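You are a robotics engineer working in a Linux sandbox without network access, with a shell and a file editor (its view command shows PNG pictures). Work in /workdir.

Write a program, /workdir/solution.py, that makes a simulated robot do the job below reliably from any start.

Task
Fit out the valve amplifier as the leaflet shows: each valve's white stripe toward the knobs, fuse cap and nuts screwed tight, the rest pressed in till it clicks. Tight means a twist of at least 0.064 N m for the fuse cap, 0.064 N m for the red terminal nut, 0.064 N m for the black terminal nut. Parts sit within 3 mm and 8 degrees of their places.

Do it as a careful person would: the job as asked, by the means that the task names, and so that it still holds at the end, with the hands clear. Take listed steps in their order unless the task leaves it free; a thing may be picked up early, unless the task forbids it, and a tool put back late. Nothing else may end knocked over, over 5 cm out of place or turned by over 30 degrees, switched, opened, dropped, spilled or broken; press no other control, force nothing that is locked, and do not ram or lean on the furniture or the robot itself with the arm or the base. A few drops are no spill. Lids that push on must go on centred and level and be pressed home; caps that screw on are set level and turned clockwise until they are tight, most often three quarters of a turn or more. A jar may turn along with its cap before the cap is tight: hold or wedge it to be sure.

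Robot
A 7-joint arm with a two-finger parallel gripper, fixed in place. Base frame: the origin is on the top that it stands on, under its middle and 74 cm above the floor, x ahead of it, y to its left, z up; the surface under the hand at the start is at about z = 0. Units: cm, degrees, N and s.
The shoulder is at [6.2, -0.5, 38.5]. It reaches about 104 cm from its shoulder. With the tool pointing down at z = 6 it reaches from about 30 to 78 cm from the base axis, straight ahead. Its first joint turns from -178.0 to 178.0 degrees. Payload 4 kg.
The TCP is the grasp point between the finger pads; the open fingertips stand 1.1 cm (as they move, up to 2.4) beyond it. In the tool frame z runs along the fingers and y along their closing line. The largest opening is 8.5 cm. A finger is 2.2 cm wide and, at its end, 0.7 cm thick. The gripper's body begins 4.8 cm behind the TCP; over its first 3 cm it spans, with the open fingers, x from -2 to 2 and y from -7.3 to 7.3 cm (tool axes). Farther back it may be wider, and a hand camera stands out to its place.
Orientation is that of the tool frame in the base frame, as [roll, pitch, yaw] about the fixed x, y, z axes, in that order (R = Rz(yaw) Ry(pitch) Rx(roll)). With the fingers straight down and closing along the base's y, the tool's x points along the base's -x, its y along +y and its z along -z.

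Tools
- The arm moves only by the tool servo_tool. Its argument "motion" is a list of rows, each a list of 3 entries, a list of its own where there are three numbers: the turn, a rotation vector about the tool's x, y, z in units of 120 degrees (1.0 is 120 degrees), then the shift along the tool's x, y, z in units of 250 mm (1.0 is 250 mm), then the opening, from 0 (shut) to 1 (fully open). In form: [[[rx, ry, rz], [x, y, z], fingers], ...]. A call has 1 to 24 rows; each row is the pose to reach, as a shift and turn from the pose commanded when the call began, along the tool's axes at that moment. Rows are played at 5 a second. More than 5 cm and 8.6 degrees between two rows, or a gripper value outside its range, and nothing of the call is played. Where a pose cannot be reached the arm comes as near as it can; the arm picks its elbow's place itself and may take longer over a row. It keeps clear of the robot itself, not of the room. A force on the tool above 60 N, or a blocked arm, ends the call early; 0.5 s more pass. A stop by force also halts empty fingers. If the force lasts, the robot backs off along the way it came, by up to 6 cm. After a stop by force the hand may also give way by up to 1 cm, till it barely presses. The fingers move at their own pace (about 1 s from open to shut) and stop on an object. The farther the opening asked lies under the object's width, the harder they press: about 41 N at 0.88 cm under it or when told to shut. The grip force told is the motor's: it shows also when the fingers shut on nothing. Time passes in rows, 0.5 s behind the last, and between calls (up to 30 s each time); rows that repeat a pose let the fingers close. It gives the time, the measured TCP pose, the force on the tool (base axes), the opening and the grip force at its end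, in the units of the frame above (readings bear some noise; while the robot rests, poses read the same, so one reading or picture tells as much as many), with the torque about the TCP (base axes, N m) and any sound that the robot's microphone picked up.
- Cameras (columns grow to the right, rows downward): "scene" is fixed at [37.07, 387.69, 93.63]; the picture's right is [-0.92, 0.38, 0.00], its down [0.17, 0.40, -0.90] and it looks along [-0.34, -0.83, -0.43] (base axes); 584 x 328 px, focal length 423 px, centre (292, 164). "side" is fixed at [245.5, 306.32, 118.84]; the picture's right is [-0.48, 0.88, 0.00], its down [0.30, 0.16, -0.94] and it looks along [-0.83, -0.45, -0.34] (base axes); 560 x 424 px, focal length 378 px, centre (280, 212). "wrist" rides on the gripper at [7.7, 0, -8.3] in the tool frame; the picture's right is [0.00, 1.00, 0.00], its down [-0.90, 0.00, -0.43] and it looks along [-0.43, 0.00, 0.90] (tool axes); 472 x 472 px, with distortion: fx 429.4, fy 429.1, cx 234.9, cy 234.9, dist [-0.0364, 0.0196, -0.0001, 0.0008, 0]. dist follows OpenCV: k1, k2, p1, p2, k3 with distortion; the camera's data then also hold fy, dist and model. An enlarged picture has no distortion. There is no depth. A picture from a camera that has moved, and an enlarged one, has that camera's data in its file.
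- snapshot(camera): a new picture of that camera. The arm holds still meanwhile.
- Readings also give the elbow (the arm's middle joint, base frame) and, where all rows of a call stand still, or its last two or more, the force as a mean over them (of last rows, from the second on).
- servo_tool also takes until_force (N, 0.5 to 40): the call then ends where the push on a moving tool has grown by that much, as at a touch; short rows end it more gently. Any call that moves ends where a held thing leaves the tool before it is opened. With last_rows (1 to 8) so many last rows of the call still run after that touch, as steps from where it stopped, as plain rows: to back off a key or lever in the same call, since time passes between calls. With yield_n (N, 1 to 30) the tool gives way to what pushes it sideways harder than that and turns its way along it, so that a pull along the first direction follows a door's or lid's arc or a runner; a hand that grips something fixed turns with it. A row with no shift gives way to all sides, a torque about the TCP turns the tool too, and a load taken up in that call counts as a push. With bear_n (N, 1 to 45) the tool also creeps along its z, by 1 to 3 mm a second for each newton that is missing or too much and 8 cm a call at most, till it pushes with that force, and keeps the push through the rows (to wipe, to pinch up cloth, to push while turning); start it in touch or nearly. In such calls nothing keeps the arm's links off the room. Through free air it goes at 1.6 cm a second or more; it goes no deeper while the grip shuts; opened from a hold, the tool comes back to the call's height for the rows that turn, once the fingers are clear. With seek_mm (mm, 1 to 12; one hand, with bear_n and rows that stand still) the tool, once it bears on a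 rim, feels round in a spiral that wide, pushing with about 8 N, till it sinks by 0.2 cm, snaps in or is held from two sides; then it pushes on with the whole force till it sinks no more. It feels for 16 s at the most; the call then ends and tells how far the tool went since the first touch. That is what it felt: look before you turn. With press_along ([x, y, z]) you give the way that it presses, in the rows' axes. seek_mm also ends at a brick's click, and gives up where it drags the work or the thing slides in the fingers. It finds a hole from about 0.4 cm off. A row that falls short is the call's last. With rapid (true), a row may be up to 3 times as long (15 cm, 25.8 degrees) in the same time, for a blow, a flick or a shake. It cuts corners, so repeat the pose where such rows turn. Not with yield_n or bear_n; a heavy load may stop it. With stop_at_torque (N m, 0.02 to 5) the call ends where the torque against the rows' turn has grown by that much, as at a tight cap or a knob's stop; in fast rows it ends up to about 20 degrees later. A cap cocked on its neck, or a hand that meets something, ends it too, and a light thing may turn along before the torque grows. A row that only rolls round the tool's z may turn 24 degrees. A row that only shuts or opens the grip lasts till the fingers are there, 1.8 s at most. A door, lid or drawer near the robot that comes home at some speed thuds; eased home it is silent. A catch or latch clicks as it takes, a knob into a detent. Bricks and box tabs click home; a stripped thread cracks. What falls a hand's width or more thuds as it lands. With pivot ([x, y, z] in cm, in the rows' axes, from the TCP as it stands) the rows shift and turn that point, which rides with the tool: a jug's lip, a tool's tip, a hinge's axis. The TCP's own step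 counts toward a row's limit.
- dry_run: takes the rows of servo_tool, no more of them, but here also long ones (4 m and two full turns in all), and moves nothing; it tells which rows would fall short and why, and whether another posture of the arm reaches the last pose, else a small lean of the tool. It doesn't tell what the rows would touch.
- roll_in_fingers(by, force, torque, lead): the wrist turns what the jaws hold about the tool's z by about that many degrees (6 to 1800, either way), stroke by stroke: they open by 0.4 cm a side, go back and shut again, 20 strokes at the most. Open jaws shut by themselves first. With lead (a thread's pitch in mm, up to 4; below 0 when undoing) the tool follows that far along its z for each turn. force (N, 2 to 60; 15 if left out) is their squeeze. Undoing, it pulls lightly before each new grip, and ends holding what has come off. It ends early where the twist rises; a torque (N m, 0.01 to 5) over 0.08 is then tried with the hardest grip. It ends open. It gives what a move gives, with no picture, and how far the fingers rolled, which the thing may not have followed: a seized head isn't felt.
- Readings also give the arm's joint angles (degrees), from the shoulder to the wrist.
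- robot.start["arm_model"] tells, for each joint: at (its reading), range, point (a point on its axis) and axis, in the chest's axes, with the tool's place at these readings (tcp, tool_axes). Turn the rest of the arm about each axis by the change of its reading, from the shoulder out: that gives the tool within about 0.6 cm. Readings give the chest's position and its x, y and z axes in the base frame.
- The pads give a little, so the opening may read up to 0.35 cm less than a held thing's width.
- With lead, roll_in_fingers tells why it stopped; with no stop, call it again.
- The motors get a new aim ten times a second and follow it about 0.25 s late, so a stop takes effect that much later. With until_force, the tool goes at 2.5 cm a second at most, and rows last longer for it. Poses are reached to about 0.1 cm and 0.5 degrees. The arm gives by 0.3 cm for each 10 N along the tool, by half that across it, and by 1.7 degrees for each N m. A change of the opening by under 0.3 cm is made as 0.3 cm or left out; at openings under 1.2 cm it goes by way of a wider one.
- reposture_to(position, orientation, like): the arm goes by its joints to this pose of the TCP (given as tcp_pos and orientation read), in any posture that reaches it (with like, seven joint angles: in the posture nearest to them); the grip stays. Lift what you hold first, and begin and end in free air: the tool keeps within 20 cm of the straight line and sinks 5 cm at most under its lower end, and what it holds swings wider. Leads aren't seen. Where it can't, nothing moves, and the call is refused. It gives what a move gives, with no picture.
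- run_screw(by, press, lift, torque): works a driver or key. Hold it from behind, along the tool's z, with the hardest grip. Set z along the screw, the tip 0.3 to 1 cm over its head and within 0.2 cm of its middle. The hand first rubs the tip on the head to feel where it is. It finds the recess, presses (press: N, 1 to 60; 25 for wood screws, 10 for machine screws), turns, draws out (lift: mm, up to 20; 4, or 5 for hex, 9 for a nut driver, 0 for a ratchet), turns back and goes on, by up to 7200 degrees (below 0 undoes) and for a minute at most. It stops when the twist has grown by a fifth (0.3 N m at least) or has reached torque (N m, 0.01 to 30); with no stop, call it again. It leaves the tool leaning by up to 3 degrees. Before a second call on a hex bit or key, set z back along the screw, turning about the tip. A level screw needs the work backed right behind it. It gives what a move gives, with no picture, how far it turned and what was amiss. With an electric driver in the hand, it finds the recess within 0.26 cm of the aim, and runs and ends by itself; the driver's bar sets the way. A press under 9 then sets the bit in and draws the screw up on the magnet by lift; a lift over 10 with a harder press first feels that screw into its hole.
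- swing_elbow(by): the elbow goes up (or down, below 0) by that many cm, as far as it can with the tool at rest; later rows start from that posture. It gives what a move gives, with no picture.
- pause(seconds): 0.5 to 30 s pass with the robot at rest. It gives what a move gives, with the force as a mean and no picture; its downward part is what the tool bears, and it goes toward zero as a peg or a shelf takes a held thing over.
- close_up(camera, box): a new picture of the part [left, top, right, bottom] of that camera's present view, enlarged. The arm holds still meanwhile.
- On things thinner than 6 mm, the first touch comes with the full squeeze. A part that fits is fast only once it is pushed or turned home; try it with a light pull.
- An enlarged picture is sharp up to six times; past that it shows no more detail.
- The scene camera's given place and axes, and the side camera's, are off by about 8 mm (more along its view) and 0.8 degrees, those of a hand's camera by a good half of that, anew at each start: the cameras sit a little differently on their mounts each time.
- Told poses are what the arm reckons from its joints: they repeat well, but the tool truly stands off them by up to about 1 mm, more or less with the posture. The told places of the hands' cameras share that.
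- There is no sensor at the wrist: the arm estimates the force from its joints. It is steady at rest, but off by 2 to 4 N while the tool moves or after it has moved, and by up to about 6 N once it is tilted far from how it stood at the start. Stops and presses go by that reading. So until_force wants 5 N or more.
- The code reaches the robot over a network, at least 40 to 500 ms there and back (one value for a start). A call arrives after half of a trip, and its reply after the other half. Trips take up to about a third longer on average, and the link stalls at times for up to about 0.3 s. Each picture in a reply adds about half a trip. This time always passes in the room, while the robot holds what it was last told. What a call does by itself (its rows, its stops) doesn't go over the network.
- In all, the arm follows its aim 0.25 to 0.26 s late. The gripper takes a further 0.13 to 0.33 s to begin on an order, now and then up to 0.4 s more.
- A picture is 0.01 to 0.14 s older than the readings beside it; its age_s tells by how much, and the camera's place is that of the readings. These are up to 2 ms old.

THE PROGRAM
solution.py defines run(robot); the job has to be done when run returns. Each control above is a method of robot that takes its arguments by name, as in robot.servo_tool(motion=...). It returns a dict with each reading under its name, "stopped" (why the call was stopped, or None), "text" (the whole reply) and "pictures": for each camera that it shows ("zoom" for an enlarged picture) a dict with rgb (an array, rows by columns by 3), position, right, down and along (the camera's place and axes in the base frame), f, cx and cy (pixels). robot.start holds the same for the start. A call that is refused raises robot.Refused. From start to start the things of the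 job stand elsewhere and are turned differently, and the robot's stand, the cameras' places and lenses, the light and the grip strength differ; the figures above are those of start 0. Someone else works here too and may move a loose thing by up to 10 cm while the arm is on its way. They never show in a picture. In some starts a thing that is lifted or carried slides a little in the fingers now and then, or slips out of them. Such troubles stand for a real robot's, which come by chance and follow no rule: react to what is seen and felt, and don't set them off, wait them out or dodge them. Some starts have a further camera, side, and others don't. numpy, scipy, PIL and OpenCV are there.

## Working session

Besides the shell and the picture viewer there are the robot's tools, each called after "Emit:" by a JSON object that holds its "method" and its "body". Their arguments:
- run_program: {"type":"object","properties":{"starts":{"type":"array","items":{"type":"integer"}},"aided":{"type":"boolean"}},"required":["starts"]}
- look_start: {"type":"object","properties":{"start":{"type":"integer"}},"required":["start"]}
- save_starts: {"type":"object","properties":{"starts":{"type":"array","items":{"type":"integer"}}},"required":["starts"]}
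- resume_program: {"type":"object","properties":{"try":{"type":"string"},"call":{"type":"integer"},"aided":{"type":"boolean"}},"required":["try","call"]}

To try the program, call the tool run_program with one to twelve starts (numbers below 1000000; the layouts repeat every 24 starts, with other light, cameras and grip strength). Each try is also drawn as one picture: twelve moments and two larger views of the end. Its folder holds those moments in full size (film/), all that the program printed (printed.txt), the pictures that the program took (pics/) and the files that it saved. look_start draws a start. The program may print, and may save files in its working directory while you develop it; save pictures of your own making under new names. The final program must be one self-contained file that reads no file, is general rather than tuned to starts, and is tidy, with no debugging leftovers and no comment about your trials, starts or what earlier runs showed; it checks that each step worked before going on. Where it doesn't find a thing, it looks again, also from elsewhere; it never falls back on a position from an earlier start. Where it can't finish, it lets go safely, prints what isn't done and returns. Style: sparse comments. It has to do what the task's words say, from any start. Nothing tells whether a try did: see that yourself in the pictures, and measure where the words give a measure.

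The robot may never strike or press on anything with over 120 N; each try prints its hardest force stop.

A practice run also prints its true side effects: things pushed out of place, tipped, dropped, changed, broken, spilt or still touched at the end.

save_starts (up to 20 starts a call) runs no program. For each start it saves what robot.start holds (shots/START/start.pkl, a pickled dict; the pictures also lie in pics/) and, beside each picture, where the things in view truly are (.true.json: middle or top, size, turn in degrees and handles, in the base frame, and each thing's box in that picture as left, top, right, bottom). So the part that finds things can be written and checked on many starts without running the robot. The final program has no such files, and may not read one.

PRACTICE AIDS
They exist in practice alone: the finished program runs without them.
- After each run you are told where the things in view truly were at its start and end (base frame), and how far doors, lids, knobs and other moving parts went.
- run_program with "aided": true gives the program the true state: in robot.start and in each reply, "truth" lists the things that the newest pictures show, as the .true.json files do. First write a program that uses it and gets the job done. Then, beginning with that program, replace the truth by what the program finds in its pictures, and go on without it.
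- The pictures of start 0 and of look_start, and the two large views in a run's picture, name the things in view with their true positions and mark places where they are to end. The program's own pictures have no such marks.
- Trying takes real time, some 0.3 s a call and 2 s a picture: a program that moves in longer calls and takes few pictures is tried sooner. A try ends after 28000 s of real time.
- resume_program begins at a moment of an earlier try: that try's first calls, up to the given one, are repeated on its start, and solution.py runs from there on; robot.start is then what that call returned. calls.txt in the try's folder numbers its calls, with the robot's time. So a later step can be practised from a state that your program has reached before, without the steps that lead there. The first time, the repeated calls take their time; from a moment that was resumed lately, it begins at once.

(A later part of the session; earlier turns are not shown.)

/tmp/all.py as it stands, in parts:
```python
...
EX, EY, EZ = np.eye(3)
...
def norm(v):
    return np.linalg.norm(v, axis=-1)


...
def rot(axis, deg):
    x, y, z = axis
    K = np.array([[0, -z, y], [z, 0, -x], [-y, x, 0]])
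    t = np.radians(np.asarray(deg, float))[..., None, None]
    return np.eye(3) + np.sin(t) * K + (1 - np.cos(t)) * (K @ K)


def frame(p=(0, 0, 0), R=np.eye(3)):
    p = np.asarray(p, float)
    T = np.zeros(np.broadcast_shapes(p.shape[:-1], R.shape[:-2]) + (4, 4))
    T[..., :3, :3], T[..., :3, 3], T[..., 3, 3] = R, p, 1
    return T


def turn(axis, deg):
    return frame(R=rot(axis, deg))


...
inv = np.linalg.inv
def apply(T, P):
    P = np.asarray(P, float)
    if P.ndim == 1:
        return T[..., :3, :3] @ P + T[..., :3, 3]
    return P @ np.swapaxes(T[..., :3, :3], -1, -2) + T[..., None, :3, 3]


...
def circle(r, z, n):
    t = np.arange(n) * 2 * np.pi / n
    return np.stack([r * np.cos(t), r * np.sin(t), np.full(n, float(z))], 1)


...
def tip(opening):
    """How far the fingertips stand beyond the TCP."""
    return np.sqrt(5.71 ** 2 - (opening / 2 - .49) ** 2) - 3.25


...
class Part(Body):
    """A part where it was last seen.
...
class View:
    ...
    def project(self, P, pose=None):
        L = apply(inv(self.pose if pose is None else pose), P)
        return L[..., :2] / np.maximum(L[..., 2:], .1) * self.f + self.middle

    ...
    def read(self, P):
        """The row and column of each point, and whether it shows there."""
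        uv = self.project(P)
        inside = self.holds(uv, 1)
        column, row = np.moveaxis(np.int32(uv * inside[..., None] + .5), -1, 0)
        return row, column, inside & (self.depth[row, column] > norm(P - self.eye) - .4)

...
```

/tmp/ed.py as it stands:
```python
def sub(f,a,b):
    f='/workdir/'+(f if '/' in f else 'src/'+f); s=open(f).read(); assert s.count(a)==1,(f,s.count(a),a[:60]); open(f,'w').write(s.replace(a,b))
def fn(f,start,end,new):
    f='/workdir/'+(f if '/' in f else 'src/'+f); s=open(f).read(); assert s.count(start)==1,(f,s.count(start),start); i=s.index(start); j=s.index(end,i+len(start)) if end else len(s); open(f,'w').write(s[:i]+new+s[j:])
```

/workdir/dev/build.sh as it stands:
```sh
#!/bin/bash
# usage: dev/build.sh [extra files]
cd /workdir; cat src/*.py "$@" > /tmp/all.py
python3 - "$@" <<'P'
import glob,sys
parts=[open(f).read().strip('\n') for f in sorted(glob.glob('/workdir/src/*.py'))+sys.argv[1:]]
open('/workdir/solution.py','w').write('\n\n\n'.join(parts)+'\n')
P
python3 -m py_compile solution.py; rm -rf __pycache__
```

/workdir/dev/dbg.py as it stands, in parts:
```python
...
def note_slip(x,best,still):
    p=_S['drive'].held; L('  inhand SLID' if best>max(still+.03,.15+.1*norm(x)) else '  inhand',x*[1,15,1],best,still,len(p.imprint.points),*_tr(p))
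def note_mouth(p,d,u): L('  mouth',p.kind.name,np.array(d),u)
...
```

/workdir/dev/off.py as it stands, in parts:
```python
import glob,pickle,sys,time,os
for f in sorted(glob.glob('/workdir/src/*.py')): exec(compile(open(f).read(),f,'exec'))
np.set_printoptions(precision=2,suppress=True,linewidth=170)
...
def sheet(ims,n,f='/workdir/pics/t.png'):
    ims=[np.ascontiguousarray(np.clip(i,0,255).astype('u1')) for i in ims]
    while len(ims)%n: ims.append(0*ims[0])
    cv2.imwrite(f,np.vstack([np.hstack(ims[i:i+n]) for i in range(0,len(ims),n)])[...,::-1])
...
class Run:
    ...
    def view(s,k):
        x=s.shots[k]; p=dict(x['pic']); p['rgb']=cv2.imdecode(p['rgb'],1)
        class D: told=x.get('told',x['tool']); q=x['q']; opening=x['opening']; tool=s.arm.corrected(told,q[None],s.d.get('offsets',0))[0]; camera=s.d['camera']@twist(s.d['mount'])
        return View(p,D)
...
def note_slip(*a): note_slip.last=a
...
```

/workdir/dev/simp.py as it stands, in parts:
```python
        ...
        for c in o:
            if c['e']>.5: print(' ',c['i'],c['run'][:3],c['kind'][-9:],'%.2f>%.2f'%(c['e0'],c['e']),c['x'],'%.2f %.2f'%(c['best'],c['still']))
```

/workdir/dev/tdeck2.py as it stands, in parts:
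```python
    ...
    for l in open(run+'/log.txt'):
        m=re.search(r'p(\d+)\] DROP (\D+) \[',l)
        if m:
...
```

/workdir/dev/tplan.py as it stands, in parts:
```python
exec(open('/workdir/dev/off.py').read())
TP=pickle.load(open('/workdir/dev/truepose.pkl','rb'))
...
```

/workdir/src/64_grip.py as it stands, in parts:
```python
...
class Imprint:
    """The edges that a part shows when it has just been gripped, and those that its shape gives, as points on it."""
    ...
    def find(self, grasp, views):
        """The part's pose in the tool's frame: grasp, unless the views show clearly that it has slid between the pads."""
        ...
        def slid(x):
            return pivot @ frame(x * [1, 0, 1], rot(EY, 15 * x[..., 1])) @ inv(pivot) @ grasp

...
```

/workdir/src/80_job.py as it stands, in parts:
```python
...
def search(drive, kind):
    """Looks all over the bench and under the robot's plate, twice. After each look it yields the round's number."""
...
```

```bash
cd /workdir && export OMP_NUM_THREADS=1; sed 's#/workdir/src/#/workdir/src_045/#' dev/off.py > /tmp/off45.py; sed 's#/workdir/dev/off.py#/tmp/off45.py#' dev/tplan.py > /tmp/tplan45.py; V=1 python3 /tmp/tplan45.py 7 | grep "small valve"; V=1 python3 dev/tplan.py 7 | grep "small valve"; for x in "20 1370 1400" "77202 1395 1425"; do set -- $x; echo == $1; awk -F'[c ]' -v a=$2 -v b=$3 '$3>=a && $3<=b' runs/045_start$1/log.txt | cut -c1-200; done;  awk -F'[c ]' '$3>=400 && $3<=445' runs/045_start23/log.txt | grep -v servo_tool | cut -c1-120
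```

```text
  small valve 7s ['LAY none']
  small valve 1s ['via 5.2 h5.8 lean20/70 o+2.2', 'SEAT 1.6 h5.3 lean0/0 o+2.2']
  small valve 5s ['LAY none']
  small valve 1s ['via 5.2 h5.8 lean20/70 o+2.2', 'SEAT 1.6 h5.3 lean0/0 o+2.2']
== 20
[2473 c1387 p172]   inhand [ 0.13 -2.1   2.28] 0.26 0.06 731 [30.7   0.85 21.36] 0.1
[2476 c1388 p173]   amp shift [ 0.01 -0.05  0.07]
[2481 c1390 p173]      servo_tool {'until_force': 7} [30.52, 0.75, 17.76] F [0.4, -0.4, 2.8] w 3.96 stopped in row 12: the force on the tool changed by as much as was asked; the commanded pose now lie
[2483 c1391 p174]   inhand [ 0.11 -1.5   2.37] 0.37 0.18 731 [30.6   0.81 14.74] 0.1
[2498 c1392 p174]      servo_tool {'bear_n': 10} [30.89, 0.78, 16.39] F [-0.3, -1.2, 4.7] w 3.96 the tool went since the first touch: [0.38, 0.03, -1.38] stopped in row 3: it sank and bears again, or 
[2498 c1392 p174] TROUBLE the valve shield doesn't go in
[2503 c1394 p175]   inhand [ 0.11 -1.2   2.37] 0.31 0.11 731 [30.88  0.96 24.3 ] 0.7
[2504 c1394 p175]  replan 0.33
== 77202
[2449 c1397 p178]  took w 3.97 4.1
[2468 c1406 p179]   inhand SLID [ 0.01  3.08 -0.13] 0.41 0.32 492 [30.65  0.93 21.29] 0.4
[2468 c1406 p179]  replan 3.85
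[2473 c1410 p180]   inhand [-0.01 -0.07  0.01] 0.44 0.44 492 [30.64  0.85 21.3 ] 0.3
[2474 c1411 p181]   amp shift [-0.06 -0.07  0.01]
[2481 c1415 p181]      servo_tool {'until_force': 7} [31.0, 1.33, 15.21] F [1.0, 1.5, 4.0] w 3.97 stopped in row 18: the force on the tool changed by as much as was asked; the commanded pose now lies 
[2482 c1416 p182]   inhand [-0.01  0.15  0.04] 0.44 0.43 492 [30.45  0.78 11.98] 0.2
[2498 c1417 p182]      servo_tool {'bear_n': 10} [30.78, 1.02, 15.03] F [1.7, 0.5, 2.4] w 3.97 the tool went since the first touch: [-0.22, -0.27, -0.17] stopped in row 3: it sank and bears again, or 
[2498 c1417 p182] TROUBLE the valve shield doesn't go in
[2501 c1419 p183]   inhand SLID [ 0.06 -2.17  0.11] 0.45 0.34 492 [30.23  0.49 23.86] 0.2
[2502 c1419 p183]  replan 1.0
[727 c406 p77]  took w 2.16 2.2
[728 c407 p77]     stray line 5 2.07 room 4.0
[760 c429 p78]   inhand [ 0.02  0.   -0.04] 0.45 0.45 466 [36.85  2.66 12.12] 0.1
[762 c430 p79]   amp shift [-0.09 -0.04  0.03]
[762 c432 p79]   free turn [32 56]
[768 c435 p79]   felt in [ 0.01 -0.01  0.36] F [ 0.1 -1.   1.3] 
[777 c437 p79]    turned 88 10.76 74 h 0.32
[780 c438 p79]     stray screw_on 3 1.53 room 4.0
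[783 c440 p79]     stray screw_on 12 1.65 room 4.0
[785 c442 p79]     stray screw_on 8 1.85 room 4.0
[785 c442 p79] TROUBLE the fuse cap isn't tight
[787 c444 p79] STEP fuse cap (-14, -6.8)
[788 c444 p79]  plan 1.3 goal [36.91  2.67  7.17] 0 hold [-0.    0.    3.08] lean 0/0 open 2.2 2.2
```

```bash
cd /workdir && export OMP_NUM_THREADS=1; cat runs/04[45]_*/log.txt | grep "inhand \[" | sed 's/.*inhand \[\([^]]*\)\] \([^ ]*\) \([^ ]*\).*/\1 \2 \3/' | awk '{n++; if($4-$5>.05){m++; print}} END{print n,m}' | tail -22; sed -n '/def find/,$p' src/64_grip.py
```

```text
  1.48 -24.68   2.32 0.31 0.2
-0.06 -0.97  0.34 0.45 0.39
 0.13 -2.1   2.28 0.26 0.06
 0.11 -1.5   2.37 0.37 0.18
 0.11 -1.2   2.37 0.31 0.11
 0.09 -1.12  2.37 0.36 0.12
 -0.67 -11.92   1.56 0.32 0.17
  0.01 -18.15   0.17 0.2 0.12
564 8
    def find(self, grasp, views):
        """The part's pose in the tool's frame: grasp, unless the views show clearly that it has slid between the pads."""
        maps, reach = [edge_gaps(view) for view in views], tip(views[0].opening)
        pivot, down = frame(EZ * (reach - 1)), unit(views[0].tool[2, :3] * [-1, 0, -1])

        def slid(x):
            return pivot @ frame(x * [1, 0, 1], rot(EY, 15 * x[..., 1])) @ inv(pivot) @ grasp

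        def scores(x, blur, stride=1):
            P, met = apply(slid(x), self.points[::stride]), 1
            for view, gaps in zip(views, maps):
                row, column, shows = view.read(apply(view.tool, P))
                met = np.minimum(met, np.where(shows, np.exp(-(gaps[self.ways[::stride], row, column] / blur) ** 2), .15))
            gripped = ((np.abs(P[..., 0]) < 1.3) & (P[..., 2] < reach + .2)).any(-1)
            # Things slide down, and seldom turn.
            odd = norm(x - np.maximum(x @ down, 0)[..., None] * down)
            return gripped * met.sum(-1) / (met.shape[-1] + 60 / stride) - .02 * norm(x) - .06 * odd

        def polish(x, steps):
            for step in steps:
                tries = x + step * cube
                score = scores(tries, max(1.5, step * px))
                x = tries[score.argmax()]
            return score.max(), x

        px, cube = views[0].scale(apply(views[0].tool, pivot[:3, 3])), np.array(list(product((0, -1, 1), repeat=3)))
        grid = np.array(list(product(np.linspace(-1.8, 1.8, 19), repeat=3)))
        seeds = [*grid[np.argsort(-scores(grid, .15 * px, 2))[:30]], np.zeros(3)]
        best, x = max((polish(seed, np.repeat([.12, .06, .03, .015], 3)) for seed in seeds), key=lambda found: found[0])
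        still = polish(np.zeros(3), [.04, .02, .02])[0]
        note_slip(x, best, still)
        return slid(x) if min((best - still) / .06, best / (.15 + .1 * norm(x))) > 1 / len(views) else grasp
```

```bash
cd /workdir && export OMP_NUM_THREADS=1; cat > /tmp/e.py <<'E'
exec(open('dev/ed.py').read())
sub('64_grip.py','''        def scores(x, blur, stride=1):''','''        def oddness(x):
            """Things slide down, and seldom turn."""
            return norm(x - np.maximum(x @ down, 0)[..., None] * down)

        def scores(x, blur, stride=1):''')
sub('64_grip.py','''            # Things slide down, and seldom turn.
            odd = norm(x - np.maximum(x @ down, 0)[..., None] * down)
''','')
sub('64_grip.py','''- .06 * odd
''','''- .06 * oddness(x)
''')
sub('64_grip.py','''        grid = np.array(list(product(np.linspace(-1.8, 1.8, 19), repeat=3)))
''','''        grid = np.array(list(product(np.linspace(-3, 3, 31), repeat=3)))
        grid = grid[oddness(grid) < 1.7]
''')
E
python3 /tmp/e.py; cat > /tmp/a.py <<'E'
exec(open('dev/off.py').read())
import re
ims=[]
for dd in sorted(glob.glob('runs/04[45]_start*')):
    L=open(dd+'/log.txt').read().split('\n')
    for i,l in enumerate(L):
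        if 'inhand [' in l and any(s in l for s in ('-24.68','-11.92','-18.15',' 2.28]')):
            r=Run(dd[5:]); P=lambda s:int(re.search(r'p(\d+)\]',s).group(1))-1
            a,b=P([m for m in L[:i] if ' took' in m][-1]),P(l); name,g=r.shots[a]['held']; v=r.view(a); im=Imprint(Part(K[name],v.tool@g),v)
            w=r.view(b); im.find(g,[w]); x,best,still=note_slip.last; print(dd,name,x,'%.2f %.2f'%(best,still),l[-60:])
            pv=frame(EZ*(tip(w.opening)-1)); g2=pv@frame(x*[1,0,1],rot(EY,15*x[1]))@inv(pv)@g
            for u,gs in ((v,[g]),(w,[g,g2])):
                p=u.rgb.copy()
                for gg,c in zip(gs,((0,255,0),(255,0,0))):
                    for uv in u.project(apply(u.tool@gg,im.points[::4])): cv2.circle(p,tuple(np.int32(uv)),1,c,-1)
                ims.append(cv2.resize(p,(380,380)))
sheet(ims[0::2]+ims[1::2],len(ims)//2)
E
python3 /tmp/a.py
```

```text
runs/044_start172 fuse [ 0.01 -0.07 -0.01] 0.20 0.20 1 0.2 357 err [-0.01  0.   -0.06] tilt 0.2 0 yaw 120.1 113.0
runs/045_start20 valve shield [-0.09 -0.07  2.81] 0.40 0.06 nd [ 0.13 -2.1   2.28] 0.26 0.06 731 [30.7   0.85 21.36] 0.1
runs/045_start30517 fuse cap [-0.67 -0.79  1.56] 0.33 0.18 [ -0.67 -11.92   1.56] 0.32 0.17 634 [24.28 33.03 12.12] 0.5
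runs/045_start77202 valve shield [-0.08 -0.99  0.23] 0.19 0.13 [  0.01 -18.15   0.17] 0.2 0.12 576 [ 6.92 45.93  5.06] 90.3
```

View /workdir/pics/t.png

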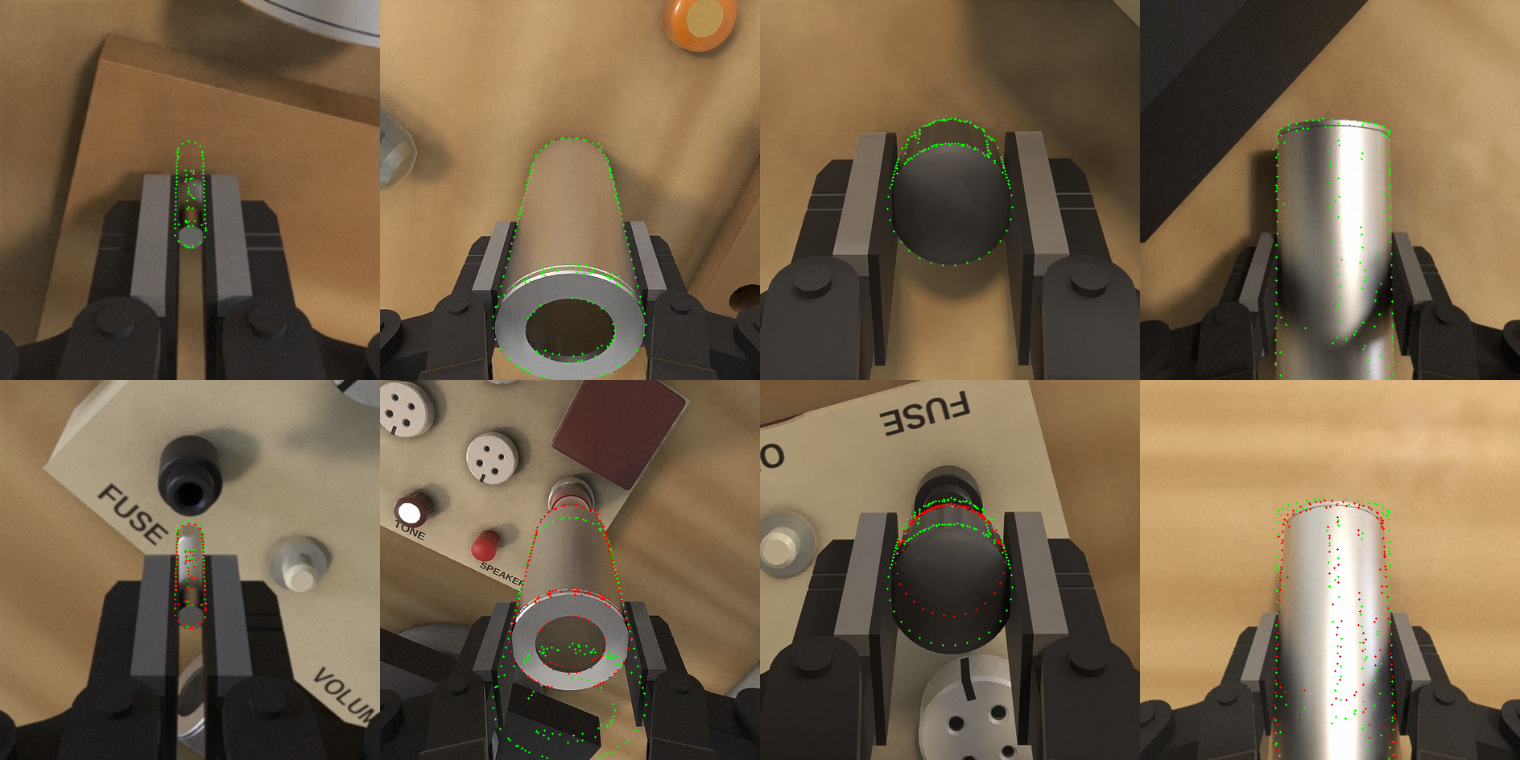

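```bash
cd /workdir && export OMP_NUM_THREADS=1; cat > /tmp/e.py <<'E'
exec(open('dev/ed.py').read())
fn('64_grip.py','        return slid(x) if min(',None,'''        clearness = min((best - still) / .06, best / (.15 + .2 * oddness(x) + .03 * norm(x)))
        return slid(x) if clearness > (1 if len(views) == 1 else .7) else grasp
''')
sub('dev/dbg.py',"'  inhand SLID' if best>max(still+.03,.15+.1*norm(x))","'  inhand SLID?' if best>still+.04")
E
python3 /tmp/e.py; cat runs/04[045]_*/log.txt | grep "inhand SLID" | sed 's/.*SLID \[\([^]]*\)\] \([^ ]*\) \([^ ]*\).*/\1 \2 \3/' | awk '{t=$2/15; z=$3<0?$3:0; o=sqrt($1*$1+t*t+z*z); n=sqrt($1*$1+t*t+$3*$3); c=$4/(.15+.2*o+.03*n); if(c<1.25) print $0,c}'; cat dev/drop.py; cat dev/deck.py
```

```text
-0.59 -1.35  0.37 0.26 0.13 0.89522
  0.74 -16.95   2.07 0.41 0.24 0.829456
LIMIT=2300
_rg=np.random.default_rng(int(_tm.time()*1000)%100000); _dropped={}
_pool=[s for s in STEPS if s in (STEPS[0],STEPS[2],STEPS[4],STEPS[5],STEPS[6],STEPS[7],STEPS[8],STEPS[9],STEPS[10],STEPS[11],STEPS[14],STEPS[16])]
if 'POOL' in globals(): _pool=[STEPS[k] for k in POOL]
STEPS[:]=[_pool[k] for k in _rg.permutation(len(_pool))]
if STEPS[4:] and (FUSE,(-14,FRONT)) in STEPS and (CAP,(-14,FRONT)) in STEPS: STEPS.remove([(FUSE,(-14,FRONT)),(CAP,(-14,FRONT))][_rg.integers(2)])
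_carry=carry
def carry(drive,way,height):
    k=drive.held.kind
    if _dropped.get(k,0)<1:
        _dropped[k]=1
        drive.line(raised(drive.tool,way.taking.rise))
        stops=drive.route(way.leaving.postures[0])
        if stops: drive.swing(drive.q+(stops[0]-drive.q)*_rg.random()**2*.9)
        a=_rg.normal(0,1,3)*[1,1,0]*.6; P=[frame(a*j)@drive.tool for j in (1,2,3,4)]; L('DROP',k.name,apply(inv(drive.world.amp.pose),drive.tool[:3,3]))
        r=drive.call('servo_tool',motion=drive.motion(P,drive.held.width+.8)); drive.note(r); drive.grip(drive.asked)
    return _carry(drive,way,height)
def screw_on(drive,goal,home):
    feel_in(drive,goal,home,goal.kind.thread[0]+.12); return True
LIMIT=2700; _rg=np.random.default_rng(int(_tm.time()*1000)%100000)
STEPS[:]=[STEPS[k] for k in _rg.permutation([2,5,6,7,8,9,10,11])]
_dropped={}; _carry=carry
def carry(drive,way,height):
    k=drive.held.kind
    if not _dropped.get(k) and way.goal.seat:
        _dropped[k]=1
        drive.line(raised(drive.tool,way.taking.rise)); drive.travel(way.leaving.postures)
        a=(drive.world.at(*_rg.uniform([-16,-8],[16,8]))-drive.tool[:3,3])*[1,1,0]; a*=min(1,7/norm(a)); P=[frame(a*j/3)@drive.tool for j in (1,2,3)]
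        if drive.world.room(apply(np.array(P),drive.load()[0]),drive.load()[1]).min()>.5 and drive.allows(P,drive.asked):
            drive.rows(P); L('DROP',k.name,apply(inv(drive.world.amp.pose),drive.tool[:3,3]))
            r=drive.call('servo_tool',motion=drive.motion([drive.tool]*3,drive.held.width+.8)); drive.note(r); drive.grip(drive.asked)
    return _carry(drive,way,height)
def screw_on(drive,goal,home):
    feel_in(drive,goal,home,goal.kind.thread[0]+.12); return True
_work=work
def work(drive):
    while STEPS:
        try: return _work(drive)
        except Missing as e:
            L('MISSING',e); STEPS.remove(steps_left(drive.world)[0]); recover(drive)
```

```bash
cd /workdir && dev/build.sh dev/dbg.py && rm -rf src_047 && cp -r src src_047 && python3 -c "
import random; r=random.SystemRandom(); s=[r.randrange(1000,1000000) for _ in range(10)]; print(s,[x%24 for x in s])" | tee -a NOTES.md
```

```text
[863789, 962992, 124065, 870525, 40982, 798788, 372884, 267362, 991349, 9910] [5, 16, 9, 21, 14, 20, 20, 2, 5, 22]
```

Emit:
{"method": "run_program", "body": {"starts": [863789,962992,124065,870525,40982,798788,372884,267362,991349,9910]}}

```text
start 863789: the program ran to its end; ended at 3345 s after 1660 calls; force stops 0; side effects: none; picture: runs/047_start863789/film.png
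truly, at the start (base frame, cm): transformer cover middle [22.2, -18.7, 2.9], turned -5.0 degrees; transformer cover middle [49.4, -15.0, 2.9], turned -82.0 degrees; capacitor middle [39.8, -9.9, 1.8], turned -17.0 degrees; capacitor middle [44.9, -1.8, 1.8], turned 38.0 degrees; small valve middle [57.2, 42.1, 1.4], turned -133.0 degrees; small valve middle [45.9, 56.1, 1.4], turned -104.0 degrees; valve shield middle [11.4, 27.5, 2.1], turned -157.0 degrees; valve shield middle [25.3, 40.6, 2.1], turned 173.0 degrees; medium valve middle [4.6, 53.7, 1.8], turned 8.0 degrees; large valve middle [46.6, 44.6, 2.0], turned 5.0 degrees; large valve middle [41.6, 37.2, 6.3], turned -90.0 degrees; leaflet middle [58.4, 14.0, 13.3], turned -90.0 degrees
truly, at the end (base frame, cm): transformer cover middle [37.2, 26.5, 8.5], turned 90.0 degrees; transformer cover middle [37.2, 1.5, 8.5], turned -90.0 degrees; capacitor middle [37.2, 10.0, 8.7], turned -52.0 degrees; capacitor middle [37.2, 18.0, 8.7], turned -67.0 degrees; fuse cap middle [24.2, 28.0, 8.3], turned -155.0 degrees; red terminal nut middle [24.2, 5.0, 7.1], turned -49.0 degrees; black terminal nut middle [24.2, 0.2, 7.1], turned 56.0 degrees; lamp lens middle [24.2, 23.2, 6.7], turned 2.0 degrees; large knob middle [24.2, 17.3, 6.7], turned 26.0 degrees; small knob middle [24.2, 11.0, 6.7], turned -6.0 degrees; small valve middle [30.6, 27.2, 10.1], turned -90.0 degrees; small valve middle [30.6, 0.8, 10.1], turned -90.0 degrees; valve shield middle [30.6, 0.8, 10.5], turned -13.0 degrees; valve shield middle [30.6, 27.2, 10.5], turned -75.0 degrees; medium valve middle [30.6, 14.0, 10.9], turned -91.0 degrees; large valve middle [30.6, 20.6, 11.8], turned -90.0 degrees

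start 962992: the program ran to its end; ended at 3276 s after 1789 calls; force stops 0; side effects: none; picture: runs/047_start962992/film.png
truly, at the start (base frame, cm): transformer cover middle [22.3, -48.3, 2.9], turned 44.0 degrees; lamp lens middle [44.2, -10.9, 0.8], turned -175.0 degrees; valve shield middle [35.9, 32.4, 2.1], turned 78.0 degrees; valve shield middle [46.8, 19.0, 2.1], turned 156.0 degrees; medium valve middle [18.1, 7.5, 1.8], turned -85.0 degrees; large valve middle [69.7, 4.9, 2.0], turned 119.0 degrees; large valve middle [62.3, -5.8, 2.0], turned -108.0 degrees; leaflet middle [44.1, -31.4, 13.3], turned -135.0 degrees; amplifier chassis middle [24.7, -12.0, 5.3], turned -135.0 degrees; valve holder middle [50.9, 4.2, 0.8], turned -135.0 degrees
truly, at the end (base frame, cm): transformer cover middle [38.0, -7.6, 8.5], turned 45.0 degrees; transformer cover middle [20.3, -25.2, 8.5], turned 45.0 degrees; capacitor middle [32.0, -13.6, 8.7], turned -91.0 degrees; capacitor middle [26.3, -19.2, 8.7], turned 29.0 degrees; fuse cap middle [29.8, 2.7, 8.3], turned -82.0 degrees; red terminal nut middle [13.6, -13.6, 7.1], turned -49.0 degrees; black terminal nut middle [10.2, -17.0, 7.1], turned -78.0 degrees; lamp lens middle [26.5, -0.7, 6.7], turned -100.0 degrees; large knob middle [22.3, -4.9, 6.7], turned 147.0 degrees; small knob middle [17.8, -9.3, 6.7], turned -165.0 degrees; small valve middle [33.8, -2.4, 10.1], turned -136.0 degrees; small valve middle [15.1, -21.1, 10.1], turned -135.0 degrees; valve shield middle [15.1, -21.1, 10.5], turned 27.0 degrees; valve shield middle [33.8, -2.4, 10.5], turned 90.0 degrees; medium valve middle [24.5, -11.7, 10.9], turned -135.0 degrees; large valve middle [29.1, -7.1, 11.8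], turned -135.0 degrees

start 124065: the program ran to its end; ended at 3218 s after 1681 calls; force stops 0; side effects: none; picture: runs/047_start124065/film.png
truly, at the start (base frame, cm): transformer cover middle [10.6, -45.2, 2.9], turned -134.0 degrees; lamp lens middle [46.9, 19.0, 0.8], turned -167.0 degrees; small valve middle [47.7, 7.9, 1.4], turned 124.0 degrees; small valve middle [61.7, 17.9, 1.4], turned 62.0 degrees; valve shield middle [72.5, -4.5, 2.1], turned 149.0 degrees; valve shield middle [39.4, 12.8, 2.1], turned -64.0 degrees; medium valve middle [70.4, 9.0, 1.8], turned 14.0 degrees; large valve middle [31.1, 24.6, 2.0], turned 49.0 degrees; large valve middle [19.9, 11.2, 2.0], turned -26.0 degrees; orange knob middle [59.0, 23.6, 0.8], turned -135.0 degrees; switch tip middle [63.3, 19.5, 0.9], turned -134.0 degrees; black knob middle [63.1, 27.7, 0.8], turned -135.0 degrees; black knob middle [61.2, 33.6, 0.8], turned -135.0 degrees; cap nut middle [67.3, 23.5, 0.8], turned -135.0 degrees; valve holder middle [58.0, 4.2, 0.8], turned -135.0 degrees; orange knob middle [67.2, 31.8, 0.8], turned -135.0 degrees
truly, at the end (base frame, cm): transformer cover middle [45.0, -7.6, 8.5], turned 45.0 degrees; transformer cover middle [27.4, -25.2, 8.5], turned 46.0 degrees; capacitor middle [33.4, -19.2, 8.7], turned -13.0 degrees; capacitor middle [39.0, -13.6, 8.7], turned -90.0 degrees; fuse cap middle [36.9, 2.7, 8.3], turned -14.0 degrees; red terminal nut middle [20.6, -13.6, 7.1], turned -20.0 degrees; black terminal nut middle [17.3, -17.0, 7.1], turned -70.0 degrees; lamp lens middle [33.5, -0.7, 6.7], turned -92.0 degrees; large knob middle [29.3, -4.9, 6.7], turned -104.0 degrees; small knob middle [24.9, -9.3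, 6.7], turned -27.0 degrees; small valve middle [40.9, -2.4, 10.1], turned -135.0 degrees; small valve middle [22.2, -21.1, 10.1], turned -136.0 degrees; valve shield middle [22.2, -21.1, 10.5], turned -78.0 degrees; valve shield middle [40.9, -2.4, 10.5], turned 102.0 degrees; medium valve middle [31.5, -11.7, 10.9], turned -135.0 degrees; large valve middle [26.9, -16.4, 11.8], turned -135.0 degrees

start 870525: the program ran to its end; ended at 3153 s after 1619 calls; force stops 0; side effects: none; picture: runs/047_start870525/film.png
truly, at the start (base frame, cm): transformer cover middle [23.2, -36.1, 2.9], turned 79.0 degrees; transformer cover middle [21.3, -50.4, 2.9], turned 6.0 degrees; fuse cap middle [31.8, -48.9, 1.2], turned -71.0 degrees; small knob middle [36.9, -26.7, 0.9], turned -30.0 degrees; small valve middle [76.4, -9.0, 1.4], turned 51.0 degrees; valve shield middle [46.0, 22.0, 2.1], turned -23.0 degrees; valve shield middle [24.0, 15.7, 2.1], turned -132.0 degrees; medium valve middle [49.7, 12.7, 1.8], turned -140.0 degrees; large valve middle [36.7, 32.5, 2.0], turned -64.0 degrees; large valve middle [70.8, 8.0, 2.0], turned -130.0 degrees; leaflet middle [51.5, -30.9, 13.3], turned -135.0 degrees; amplifier chassis middle [31.8, -12.0, 5.3], turned -135.0 degrees
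truly, at the end (base frame, cm): transformer cover middle [27.3, -25.2, 8.5], turned 45.0 degrees; transformer cover middle [45.0, -7.6, 8.5], turned 45.0 degrees; capacitor middle [39.0, -13.6, 8.7], turned -44.0 degrees; capacitor middle [33.4, -19.2, 8.7], turned -78.0 degrees; fuse cap middle [36.9, 2.7, 8.3], turned 152.0 degrees; red terminal nut middle [20.6, -13.6, 7.1], turned 54.0 degrees; black terminal nut middle [17.2, -16.9, 7.1], turned -73.0 degrees; lamp lens middle [33.5, -0.7, 6.7], turned -63.0 degrees; large knob middle [29.4, -4.9, 6.7], turned -121.0 degrees; small knob middle [24.9, -9.3, 6.7], turned -31.0 degrees; small valve middle [22.2, -21.1, 10.1], turned -134.0 degrees; small valve middle [40.9, -2.4, 10.1], turned -136.0 degrees; valve shield middle [40.9, -2.4, 10.5], turned 90.0 degrees; valve shield middle [22.2, -21.1, 10.5], turned -90.0 degrees; medium valve middle [31.5, -11.7, 10.9], turned -135.0 degrees; large valve middle [36.2, -7.1, 11.8], turned -135.0 degrees

start 40982: the program ran to its end; ended at 3706 s after 1933 calls; force stops 0; side effects: none; picture: runs/047_start40982/film.png
truly, at the start (base frame, cm): fuse middle [45.3, 9.2, 1.6], turned -133.0 degrees; transformer cover middle [24.2, -48.4, 2.9], turned -25.0 degrees; lamp lens middle [66.4, 4.1, 0.8], turned 106.0 degrees; valve shield middle [31.8, 27.6, 2.1], turned 127.0 degrees; valve shield middle [42.3, 18.8, 4.9], turned -120.0 degrees; medium valve middle [40.4, 10.3, 5.0], turned -28.0 degrees; large valve middle [68.7, -6.2, 2.0], turned -72.0 degrees; large valve middle [23.2, 15.2, 2.0], turned 87.0 degrees; orange knob middle [55.4, 27.1, 0.8], turned -135.0 degrees; switch tip middle [59.7, 22.9, 0.9], turned -135.0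 degrees; black knob middle [59.5, 31.2, 0.8], turned -135.0 degrees; cap nut middle [63.8, 27.0, 0.8], turned -135.0 degrees; valve holder middle [52.5, 11.7, 0.8], turned -133.0 degrees; black knob middle [57.6, 37.1, 0.8], turned -135.0 degrees; thumb wheel middle [64.7, 18.0, 0.4], turned -135.0 degrees; orange knob middle [63.6, 35.3, 0.8], turned -135.0 degrees
truly, at the end (base frame, cm): transformer cover middle [41.5, -4.0, 8.5], turned -135.0 degrees; transformer cover middle [23.8, -21.7, 8.5], turned -135.0 degrees; capacitor middle [29.8, -15.7, 8.7], turned 0.0 degrees; capacitor middle [35.5, -10.1, 8.7], turned 45.0 degrees; fuse cap middle [33.4, 6.2, 8.3], turned -100.0 degrees; red terminal nut middle [17.1, -10.1, 7.1], turned 94.0 degrees; black terminal nut middle [13.7, -13.5, 7.1], turned -61.0 degrees; lamp lens middle [30.0, 2.8, 6.7], turned -150.0 degrees; large knob middle [25.8, -1.4, 6.7], turned 76.0 degrees; small knob middle [21.4, -5.8, 6.7], turned -49.0 degrees; small valve middle [37.3, 1.1, 10.1], turned -135.0 degrees; small valve middle [18.7, -17.6, 10.1], turned -135.0 degrees; valve shield middle [37.3, 1.1, 10.5], turned 96.0 degrees; valve shield middle [18.7, -17.6, 10.5], turned -105.0 degrees; medium valve middle [28.0, -8.2, 10.9], turned -134.0 degrees; large valve middle [23.3, -12.9, 11.8], turned -135.0 degrees

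start 798788: the program ran to its end; ended at 4825 s after 2529 calls; force stops 0; side effects: none; picture: runs/047_start798788/film.png
truly, at the start (base frame, cm): transformer cover middle [40.0, -10.1, 2.9], turned 134.0 degrees; capacitor middle [45.2, 8.7, 1.8], turned 100.0 degrees; lamp lens middle [44.3, 27.6, 0.8], turned -147.0 degrees; valve shield middle [21.9, 49.8, 4.9], turned -94.0 degrees; valve shield middle [8.0, 35.3, 2.1], turned -51.0 degrees; medium valve middle [9.9, 50.7, 1.8], turned 69.0 degrees; large valve middle [50.3, 46.1, 2.0], turned -9.0 degrees; large valve middle [52.8, 60.8, 2.0], turned -29.0 degrees; leaflet middle [58.4, 14.0, 13.3], turned -90.0 degrees; valve holder middle [36.9, 45.8, 0.8], turned -90.0 degrees; amplifier chassis middle [31.0, 14.0, 5.3], turned -90.0 degrees
truly, at the end (base frame, cm): transformer cover middle [37.2, 1.5, 8.5], turned -90.0 degrees; transformer cover middle [37.2, 26.5, 8.5], turned 90.0 degrees; capacitor middle [37.2, 10.0, 8.7], turned 4.0 degrees; capacitor middle [37.2, 18.0, 8.7], turned 41.0 degrees; fuse cap middle [24.2, 28.0, 8.3], turned 59.0 degrees; red terminal nut middle [24.2, 5.0, 7.1], turned 135.0 degrees; black terminal nut middle [24.2, 0.2, 7.1], turned 47.0 degrees; lamp lens middle [24.2, 23.2, 6.7], turned -133.0 degrees; large knob middle [24.2, 17.3, 6.7], turned -14.0 degrees; small knob middle [24.2, 11.0, 6.7], turned -83.0 degrees; small valve middle [30.6, 27.2, 10.1], turned -90.0 degrees; small valve middle [30.6, 0.8, 10.1], turned -90.0 degrees; valve shield middle [30.6, 0.8, 10.5], turned 87.0 degrees; valve shield middle [30.6, 27.2, 10.5], turned -135.0 degrees; medium valve middle [30.6, 14.0, 10.9], turned -90.0 degrees; large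 valve middle [30.6, 20.6, 11.8], turned -90.0 degrees

start 372884: the program ran to its end; ended at 4133 s after 2038 calls; force stops 0; side effects: none; picture: runs/047_start372884/film.png
truly, at the start (base frame, cm): transformer cover middle [55.1, -15.4, 2.9], turned -63.0 degrees; capacitor middle [45.2, 8.7, 1.8], turned 100.0 degrees; valve shield middle [21.9, 49.8, 4.9], turned -94.0 degrees; valve shield middle [8.0, 35.4, 2.1], turned -51.0 degrees; medium valve middle [9.9, 50.8, 1.8], turned 69.0 degrees; large valve middle [50.3, 46.1, 2.0], turned -9.0 degrees; large valve middle [52.8, 60.8, 2.0], turned -28.0 degrees; leaflet middle [58.4, 14.0, 13.3], turned -90.0 degrees; amplifier chassis middle [31.0, 14.0, 5.3], turned -90.0 degrees
truly, at the end (base frame, cm): transformer cover middle [37.2, 26.5, 8.5], turned 90.0 degrees; transformer cover middle [37.2, 1.5, 8.5], turned -90.0 degrees; capacitor middle [37.2, 10.0, 8.7], turned 15.0 degrees; capacitor middle [37.2, 18.0, 8.7], turned -82.0 degrees; fuse cap middle [24.2, 28.0, 8.3], turned 59.0 degrees; red terminal nut middle [24.2, 5.0, 7.1], turned -71.0 degrees; black terminal nut middle [24.2, 0.2, 7.1], turned 135.0 degrees; lamp lens middle [24.2, 23.2, 6.7], turned -41.0 degrees; large knob middle [24.2, 17.3, 6.7], turned -14.0 degrees; small knob middle [24.2, 11.0, 6.7], turned -83.0 degrees; small valve middle [30.6, 0.8, 10.1], turned -90.0 degrees; small valve middle [30.6, 27.2, 10.1], turned -90.0 degrees; valve shield middle [30.6, 0.8, 10.5], turned -19.0 degrees; valve shield middle [30.6, 27.2, 10.5], turned 45.0 degrees; medium valve middle [30.6, 14.0, 10.9], turned -90.0 degrees; large valve middle [30.6, 20.6, 11.8], turned -90.0 degrees

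start 267362: the program ran to its end; ended at 2778 s after 1477 calls; force stops 0; side effects: none; picture: runs/047_start267362/film.png
truly, at the start (base frame, cm): transformer cover middle [17.6, -34.1, 2.9], turned -133.0 degrees; transformer cover middle [29.1, -50.4, 2.9], turned -35.0 degrees; capacitor middle [18.0, -49.4, 1.8], turned 141.0 degrees; capacitor middle [1.4, -28.1, 1.8], turned 146.0 degrees; lamp lens middle [43.4, 20.8, 0.8], turned 35.0 degrees; small valve middle [19.8, 6.7, 1.4], turned 30.0 degrees; small valve middle [32.2, 31.2, 1.4], turned -112.0 degrees; valve shield middle [72.0, -9.0, 2.1], turned -82.0 degrees; valve shield middle [31.2, 16.2, 2.1], turned -145.0 degrees; medium valve middle [50.3, 15.9, 1.8], turned 106.0 degrees; large valve middle [70.8, 6.8, 2.1], turned -162.0 degrees; large valve middle [55.7, -3.1, 6.3], turned -135.0 degrees; black knob middle [61.2, 33.6, 0.8], turned -135.0 degrees; orange knob middle [59.0, 23.6, 0.8], turned -135.0 degrees; black knob middle [63.1, 27.7, 0.8], turned -135.0 degrees
truly, at the end (base frame, cm): transformer cover middle [45.0, -7.6, 8.5], turned 45.0 degrees; transformer cover middle [27.4, -25.2, 8.5], turned -135.0 degrees; capacitor middle [33.4, -19.2, 8.7], turned 75.0 degrees; capacitor middle [39.0, -13.6, 8.7], turned 60.0 degrees; fuse cap middle [36.9, 2.7, 8.3], turned 78.0 degrees; red terminal nut middle [20.7, -13.6, 7.1], turned -79.0 degrees; black terminal nut middle [17.3, -17.0, 7.1], turned -88.0 degrees; lamp lens middle [33.5, -0.7, 6.7], turned 94.0 degrees; large knob middle [29.3, -4.9, 6.7], turned -118.0 degrees; small knob middle [24.9, -9.3, 6.7], turned 75.0 degrees; small valve middle [22.2, -21.1, 10.1], turned -135.0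 degrees; small valve middle [40.9, -2.4, 10.1], turned -135.0 degrees; valve shield middle [22.2, -21.1, 10.5], turned -15.0 degrees; valve shield middle [40.9, -2.4, 10.5], turned -15.0 degrees; medium valve middle [31.5, -11.7, 10.9], turned -135.0 degrees; large valve middle [36.2, -7.1, 11.8], turned -135.0 degrees

start 991349: the program ran to its end; ended at 3682 s after 1726 calls; force stops 0; side effects: none; picture: runs/047_start991349/film.png
truly, at the start (base frame, cm): transformer cover middle [22.2, -18.7, 2.9], turned -5.0 degrees; transformer cover middle [49.4, -15.0, 2.9], turned -82.0 degrees; capacitor middle [44.9, -1.8, 1.8], turned 38.0 degrees; lamp lens middle [48.8, 38.1, 0.8], turned -103.0 degrees; small valve middle [57.2, 42.1, 1.4], turned -133.0 degrees; small valve middle [45.9, 56.1, 1.4], turned -104.0 degrees; valve shield middle [11.4, 27.5, 2.1], turned -157.0 degrees; valve shield middle [25.3, 40.6, 2.1], turned 173.0 degrees; medium valve middle [4.6, 53.7, 1.8], turned 8.0 degrees; large valve middle [46.6, 44.6, 2.0], turned 5.0 degrees; large valve middle [41.6, 37.2, 6.3], turned -90.0 degrees; leaflet middle [58.4, 14.0, 13.3], turned -90.0 degrees; amplifier chassis middle [31.0, 14.0, 5.3], turned -90.0 degrees; valve holder middle [38.0, 44.0, 0.8], turned -90.0 degrees
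truly, at the end (base frame, cm): transformer cover middle [37.2, 26.5, 8.5], turned 90.0 degrees; transformer cover middle [37.2, 1.5, 8.5], turned -90.0 degrees; capacitor middle [37.2, 10.0, 8.7], turned 114.0 degrees; capacitor middle [37.2, 18.0, 8.7], turned 78.0 degrees; fuse cap middle [24.2, 28.0, 8.3], turned -149.0 degrees; red terminal nut middle [24.2, 5.0, 7.1], turned -89.0 degrees; black terminal nut middle [24.2, 0.2, 7.1], turned 74.0 degrees; lamp lens middle [24.2, 23.2, 6.7], turned -162.0 degrees; large knob middle [24.2, 17.3, 6.7], turned 41.0 degrees; small knob middle [24.2, 11.0, 6.7], turned -48.0 degrees; small valve middle [30.6, 27.2, 10.1], turned -90.0 degrees; small valve middle [30.6, 0.8, 10.1], turned -90.0 degrees; valve shield middle [30.6, 0.8, 10.5], turned -15.0 degrees; valve shield middle [30.6, 27.2, 10.5], turned -77.0 degrees; medium valve middle [30.6, 14.0, 10.9], turned -91.0 degrees; large valve middle [30.6, 20.6, 11.8], turned -90.0 degrees

start 9910: the program ran to its end; ended at 3653 s after 1835 calls; force stops 0; side effects: none; picture: runs/047_start9910/film.png
truly, at the start (base frame, cm): transformer cover middle [15.0, -44.8, 2.9], turned -141.0 degrees; valve shield middle [53.2, 17.0, 2.1], turned -131.0 degrees; valve shield middle [29.1, 17.8, 2.1], turned 12.0 degrees; large valve middle [39.5, 30.8, 2.0], turned 175.0 degrees; large valve middle [65.6, -6.5, 2.0], turned -78.0 degrees; leaflet middle [48.2, -30.7, 13.3], turned -135.0 degrees; amplifier chassis middle [31.8, -12.0, 5.3], turned -135.0 degrees
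truly, at the end (base frame, cm): transformer cover middle [27.3, -25.2, 8.5], turned -135.0 degrees; transformer cover middle [45.0, -7.6, 8.5], turned -135.0 degrees; capacitor middle [39.0, -13.6, 8.7], turned 66.0 degrees; capacitor middle [33.4, -19.2, 8.7], turned -165.0 degrees; fuse cap middle [36.9, 2.7, 8.3], turned -60.0 degrees; red terminal nut middle [20.6, -13.5, 7.1], turned -83.0 degrees; black terminal nut middle [17.2, -16.9, 7.1], turned -45.0 degrees; lamp lens middle [33.5, -0.7, 6.7], turned 36.0 degrees; large knob middle [29.3, -4.9, 6.7], turned -135.0 degrees; small knob middle [24.9, -9.3, 6.7], turned -33.0 degrees; small valve middle [40.9, -2.4, 10.1], turned -135.0 degrees; small valve middle [22.2, -21.0, 10.1], turned -135.0 degrees; valve shield middle [40.9, -2.4, 10.5], turned 137.0 degrees; valve shield middle [22.2, -21.0, 10.5], turned -120.0 degrees; medium valve middle [31.5, -11.7, 10.9], turned -135.0 degrees; large valve middle [36.2, -7.1, 11.8], turned -135.0 degrees
```

```bash
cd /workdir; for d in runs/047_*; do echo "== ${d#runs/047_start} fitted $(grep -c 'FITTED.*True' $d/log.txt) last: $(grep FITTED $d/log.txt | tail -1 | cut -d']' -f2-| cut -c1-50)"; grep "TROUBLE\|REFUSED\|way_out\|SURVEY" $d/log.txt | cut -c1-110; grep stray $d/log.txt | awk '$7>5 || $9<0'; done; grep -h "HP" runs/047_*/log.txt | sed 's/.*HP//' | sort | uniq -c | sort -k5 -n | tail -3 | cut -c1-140
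```

```text
== 124065 fitted 18 last:  FITTED large valve True dz 0.0 [ 26.89 -16.35  11
[791 c426 p74] TROUBLE the fuse cap isn't tight
[1275 c632 p87] TROUBLE the black terminal nut has moved
== 267362 fitted 18 last:  FITTED large valve True dz 0.0 [ 26.88 -16.39  11
== 372884 fitted 18 last:  FITTED large valve True dz 0.0 [30.6   7.47 11.82
[403 c138 p36] TROUBLE the transformer cover has moved
[1153 c612 p94] TROUBLE the fuse cap isn't tight
== 40982 fitted 18 last:  FITTED large valve True dz 0.0 [ 23.34 -12.87  11
== 798788 fitted 18 last:  FITTED large valve True dz 0.0 [30.59  7.43 11.81
[318 c91 p30] TROUBLE the transformer cover slipped out
[376 c128 p41] TROUBLE the transformer cover slipped out
[500 c213 p57] TROUBLE the grip on the transformer cover failed
[597 c260 p78] SURVEY
[690 c304 p87] TROUBLE the transformer cover doesn't go in
[755 c329 p92]  way_out None
[859 c374 p99]  way_out None
[859 c374 p99] TROUBLE no way to grip the transformer cover
[892 c379 p101]  way_out (32, array([ 2.8, -2.8,  0. ]))
[949 c400 p106]  way_out (8, array([7., 0., 0.]))
[1067 c467 p116] TROUBLE the transformer cover doesn't go in
[1140 c499 p123]  way_out (20, array([ 6.5, -2.7,  0. ]))
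[1242 c558 p133] TROUBLE the transformer cover doesn't go in
[1349 c643 p144] TROUBLE the part slid in the fingers
[2055 c1136 p205] TROUBLE the fuse cap isn't tight
== 863789 fitted 18 last:  FITTED large valve True dz 0.0 [30.58  7.42 11.82
[705 c327 p60] TROUBLE the capacitor has moved
[999 c504 p84] TROUBLE the fuse cap isn't tight
== 870525 fitted 18 last:  FITTED large valve True dz 0.0 [ 26.88 -16.39  11
[465 c198 p48] TROUBLE the capacitor has moved
== 962992 fitted 18 last:  FITTED large valve True dz 0.0 [ 19.81 -16.38  11
[2553 c1355 p156] TROUBLE it didn't come to rest on the bench
== 9910 fitted 18 last:  FITTED large valve True dz 0.0 [ 26.91 -16.37  11
== 991349 fitted 18 last:  FITTED large valve True dz 0.0 [30.6   7.46 11.84
[581 c263 p56] TROUBLE the capacitor slipped out
[889 c460 p83] TROUBLE the fuse cap isn't tight
[1660 c792 p98]     stray screw_on 13 0.72 room -0.3
[1662 c793 p98]     stray grip 2 0.05 room -0.34
[1701 c808 p98]     stray screw_on 16 0.69 room -0.33
[1704 c809 p98]     stray grip 2 0.05 room -0.37
[1718 c814 p98]     stray screw_on 13 0.15 room -0.08
[1720 c815 p98]     stray grip 2 0.05 room -0.12
[1740 c820 p98]     stray screw_on 8 0.31 room -0.3
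[1742 c821 p98]     stray grip 2 0.05 room -0.34
[1782 c832 p98]     stray screw_on 3 0.17 room -0.58
[1784 c833 p98]     stray grip 2 0.16 room -0.61
[1798 c837 p98]     stray screw_on 16 0.53 room -0.55
[1800 c838 p98]     stray grip 2 0.07 room -0.58
[1815 c843 p98]     stray screw_on 12 0.78 room -1.21
[1816 c844 p98]     stray grip 2 0.0 room -1.21
[1832 c849 p98]     stray screw_on 11 0.5 room -1.18
[1834 c850 p98]     stray grip 2 0.0 room -1.18
[1850 c855 p98]     stray screw_on 12 0.72 room -1.64
[1851 c856 p98]     stray grip 2 0.05 room -1.68
[1870 c861 p98]     stray screw_on 8 0.17 room -1.86
[1871 c862 p98]     stray grip 2 0.58 room -1.4
[1883 c867 p98]     stray screw_on 15 0.49 room -1.75
[1885 c868 p98]     stray grip 2 0.09 room -1.75
[1896 c873 p98]     stray screw_on 15 0.08 room -1.11
[1898 c874 p98]     stray grip 2 0.13 room -1.22
[1910 c879 p98]     stray screw_on 16 0.85 room -1.61
[1912 c880 p98]     stray grip 2 0.07 room -1.64
[1924 c885 p98]     stray screw_on 16 0.45 room -1.53
[1926 c886 p98]     stray grip 2 0.0 room -1.53
```

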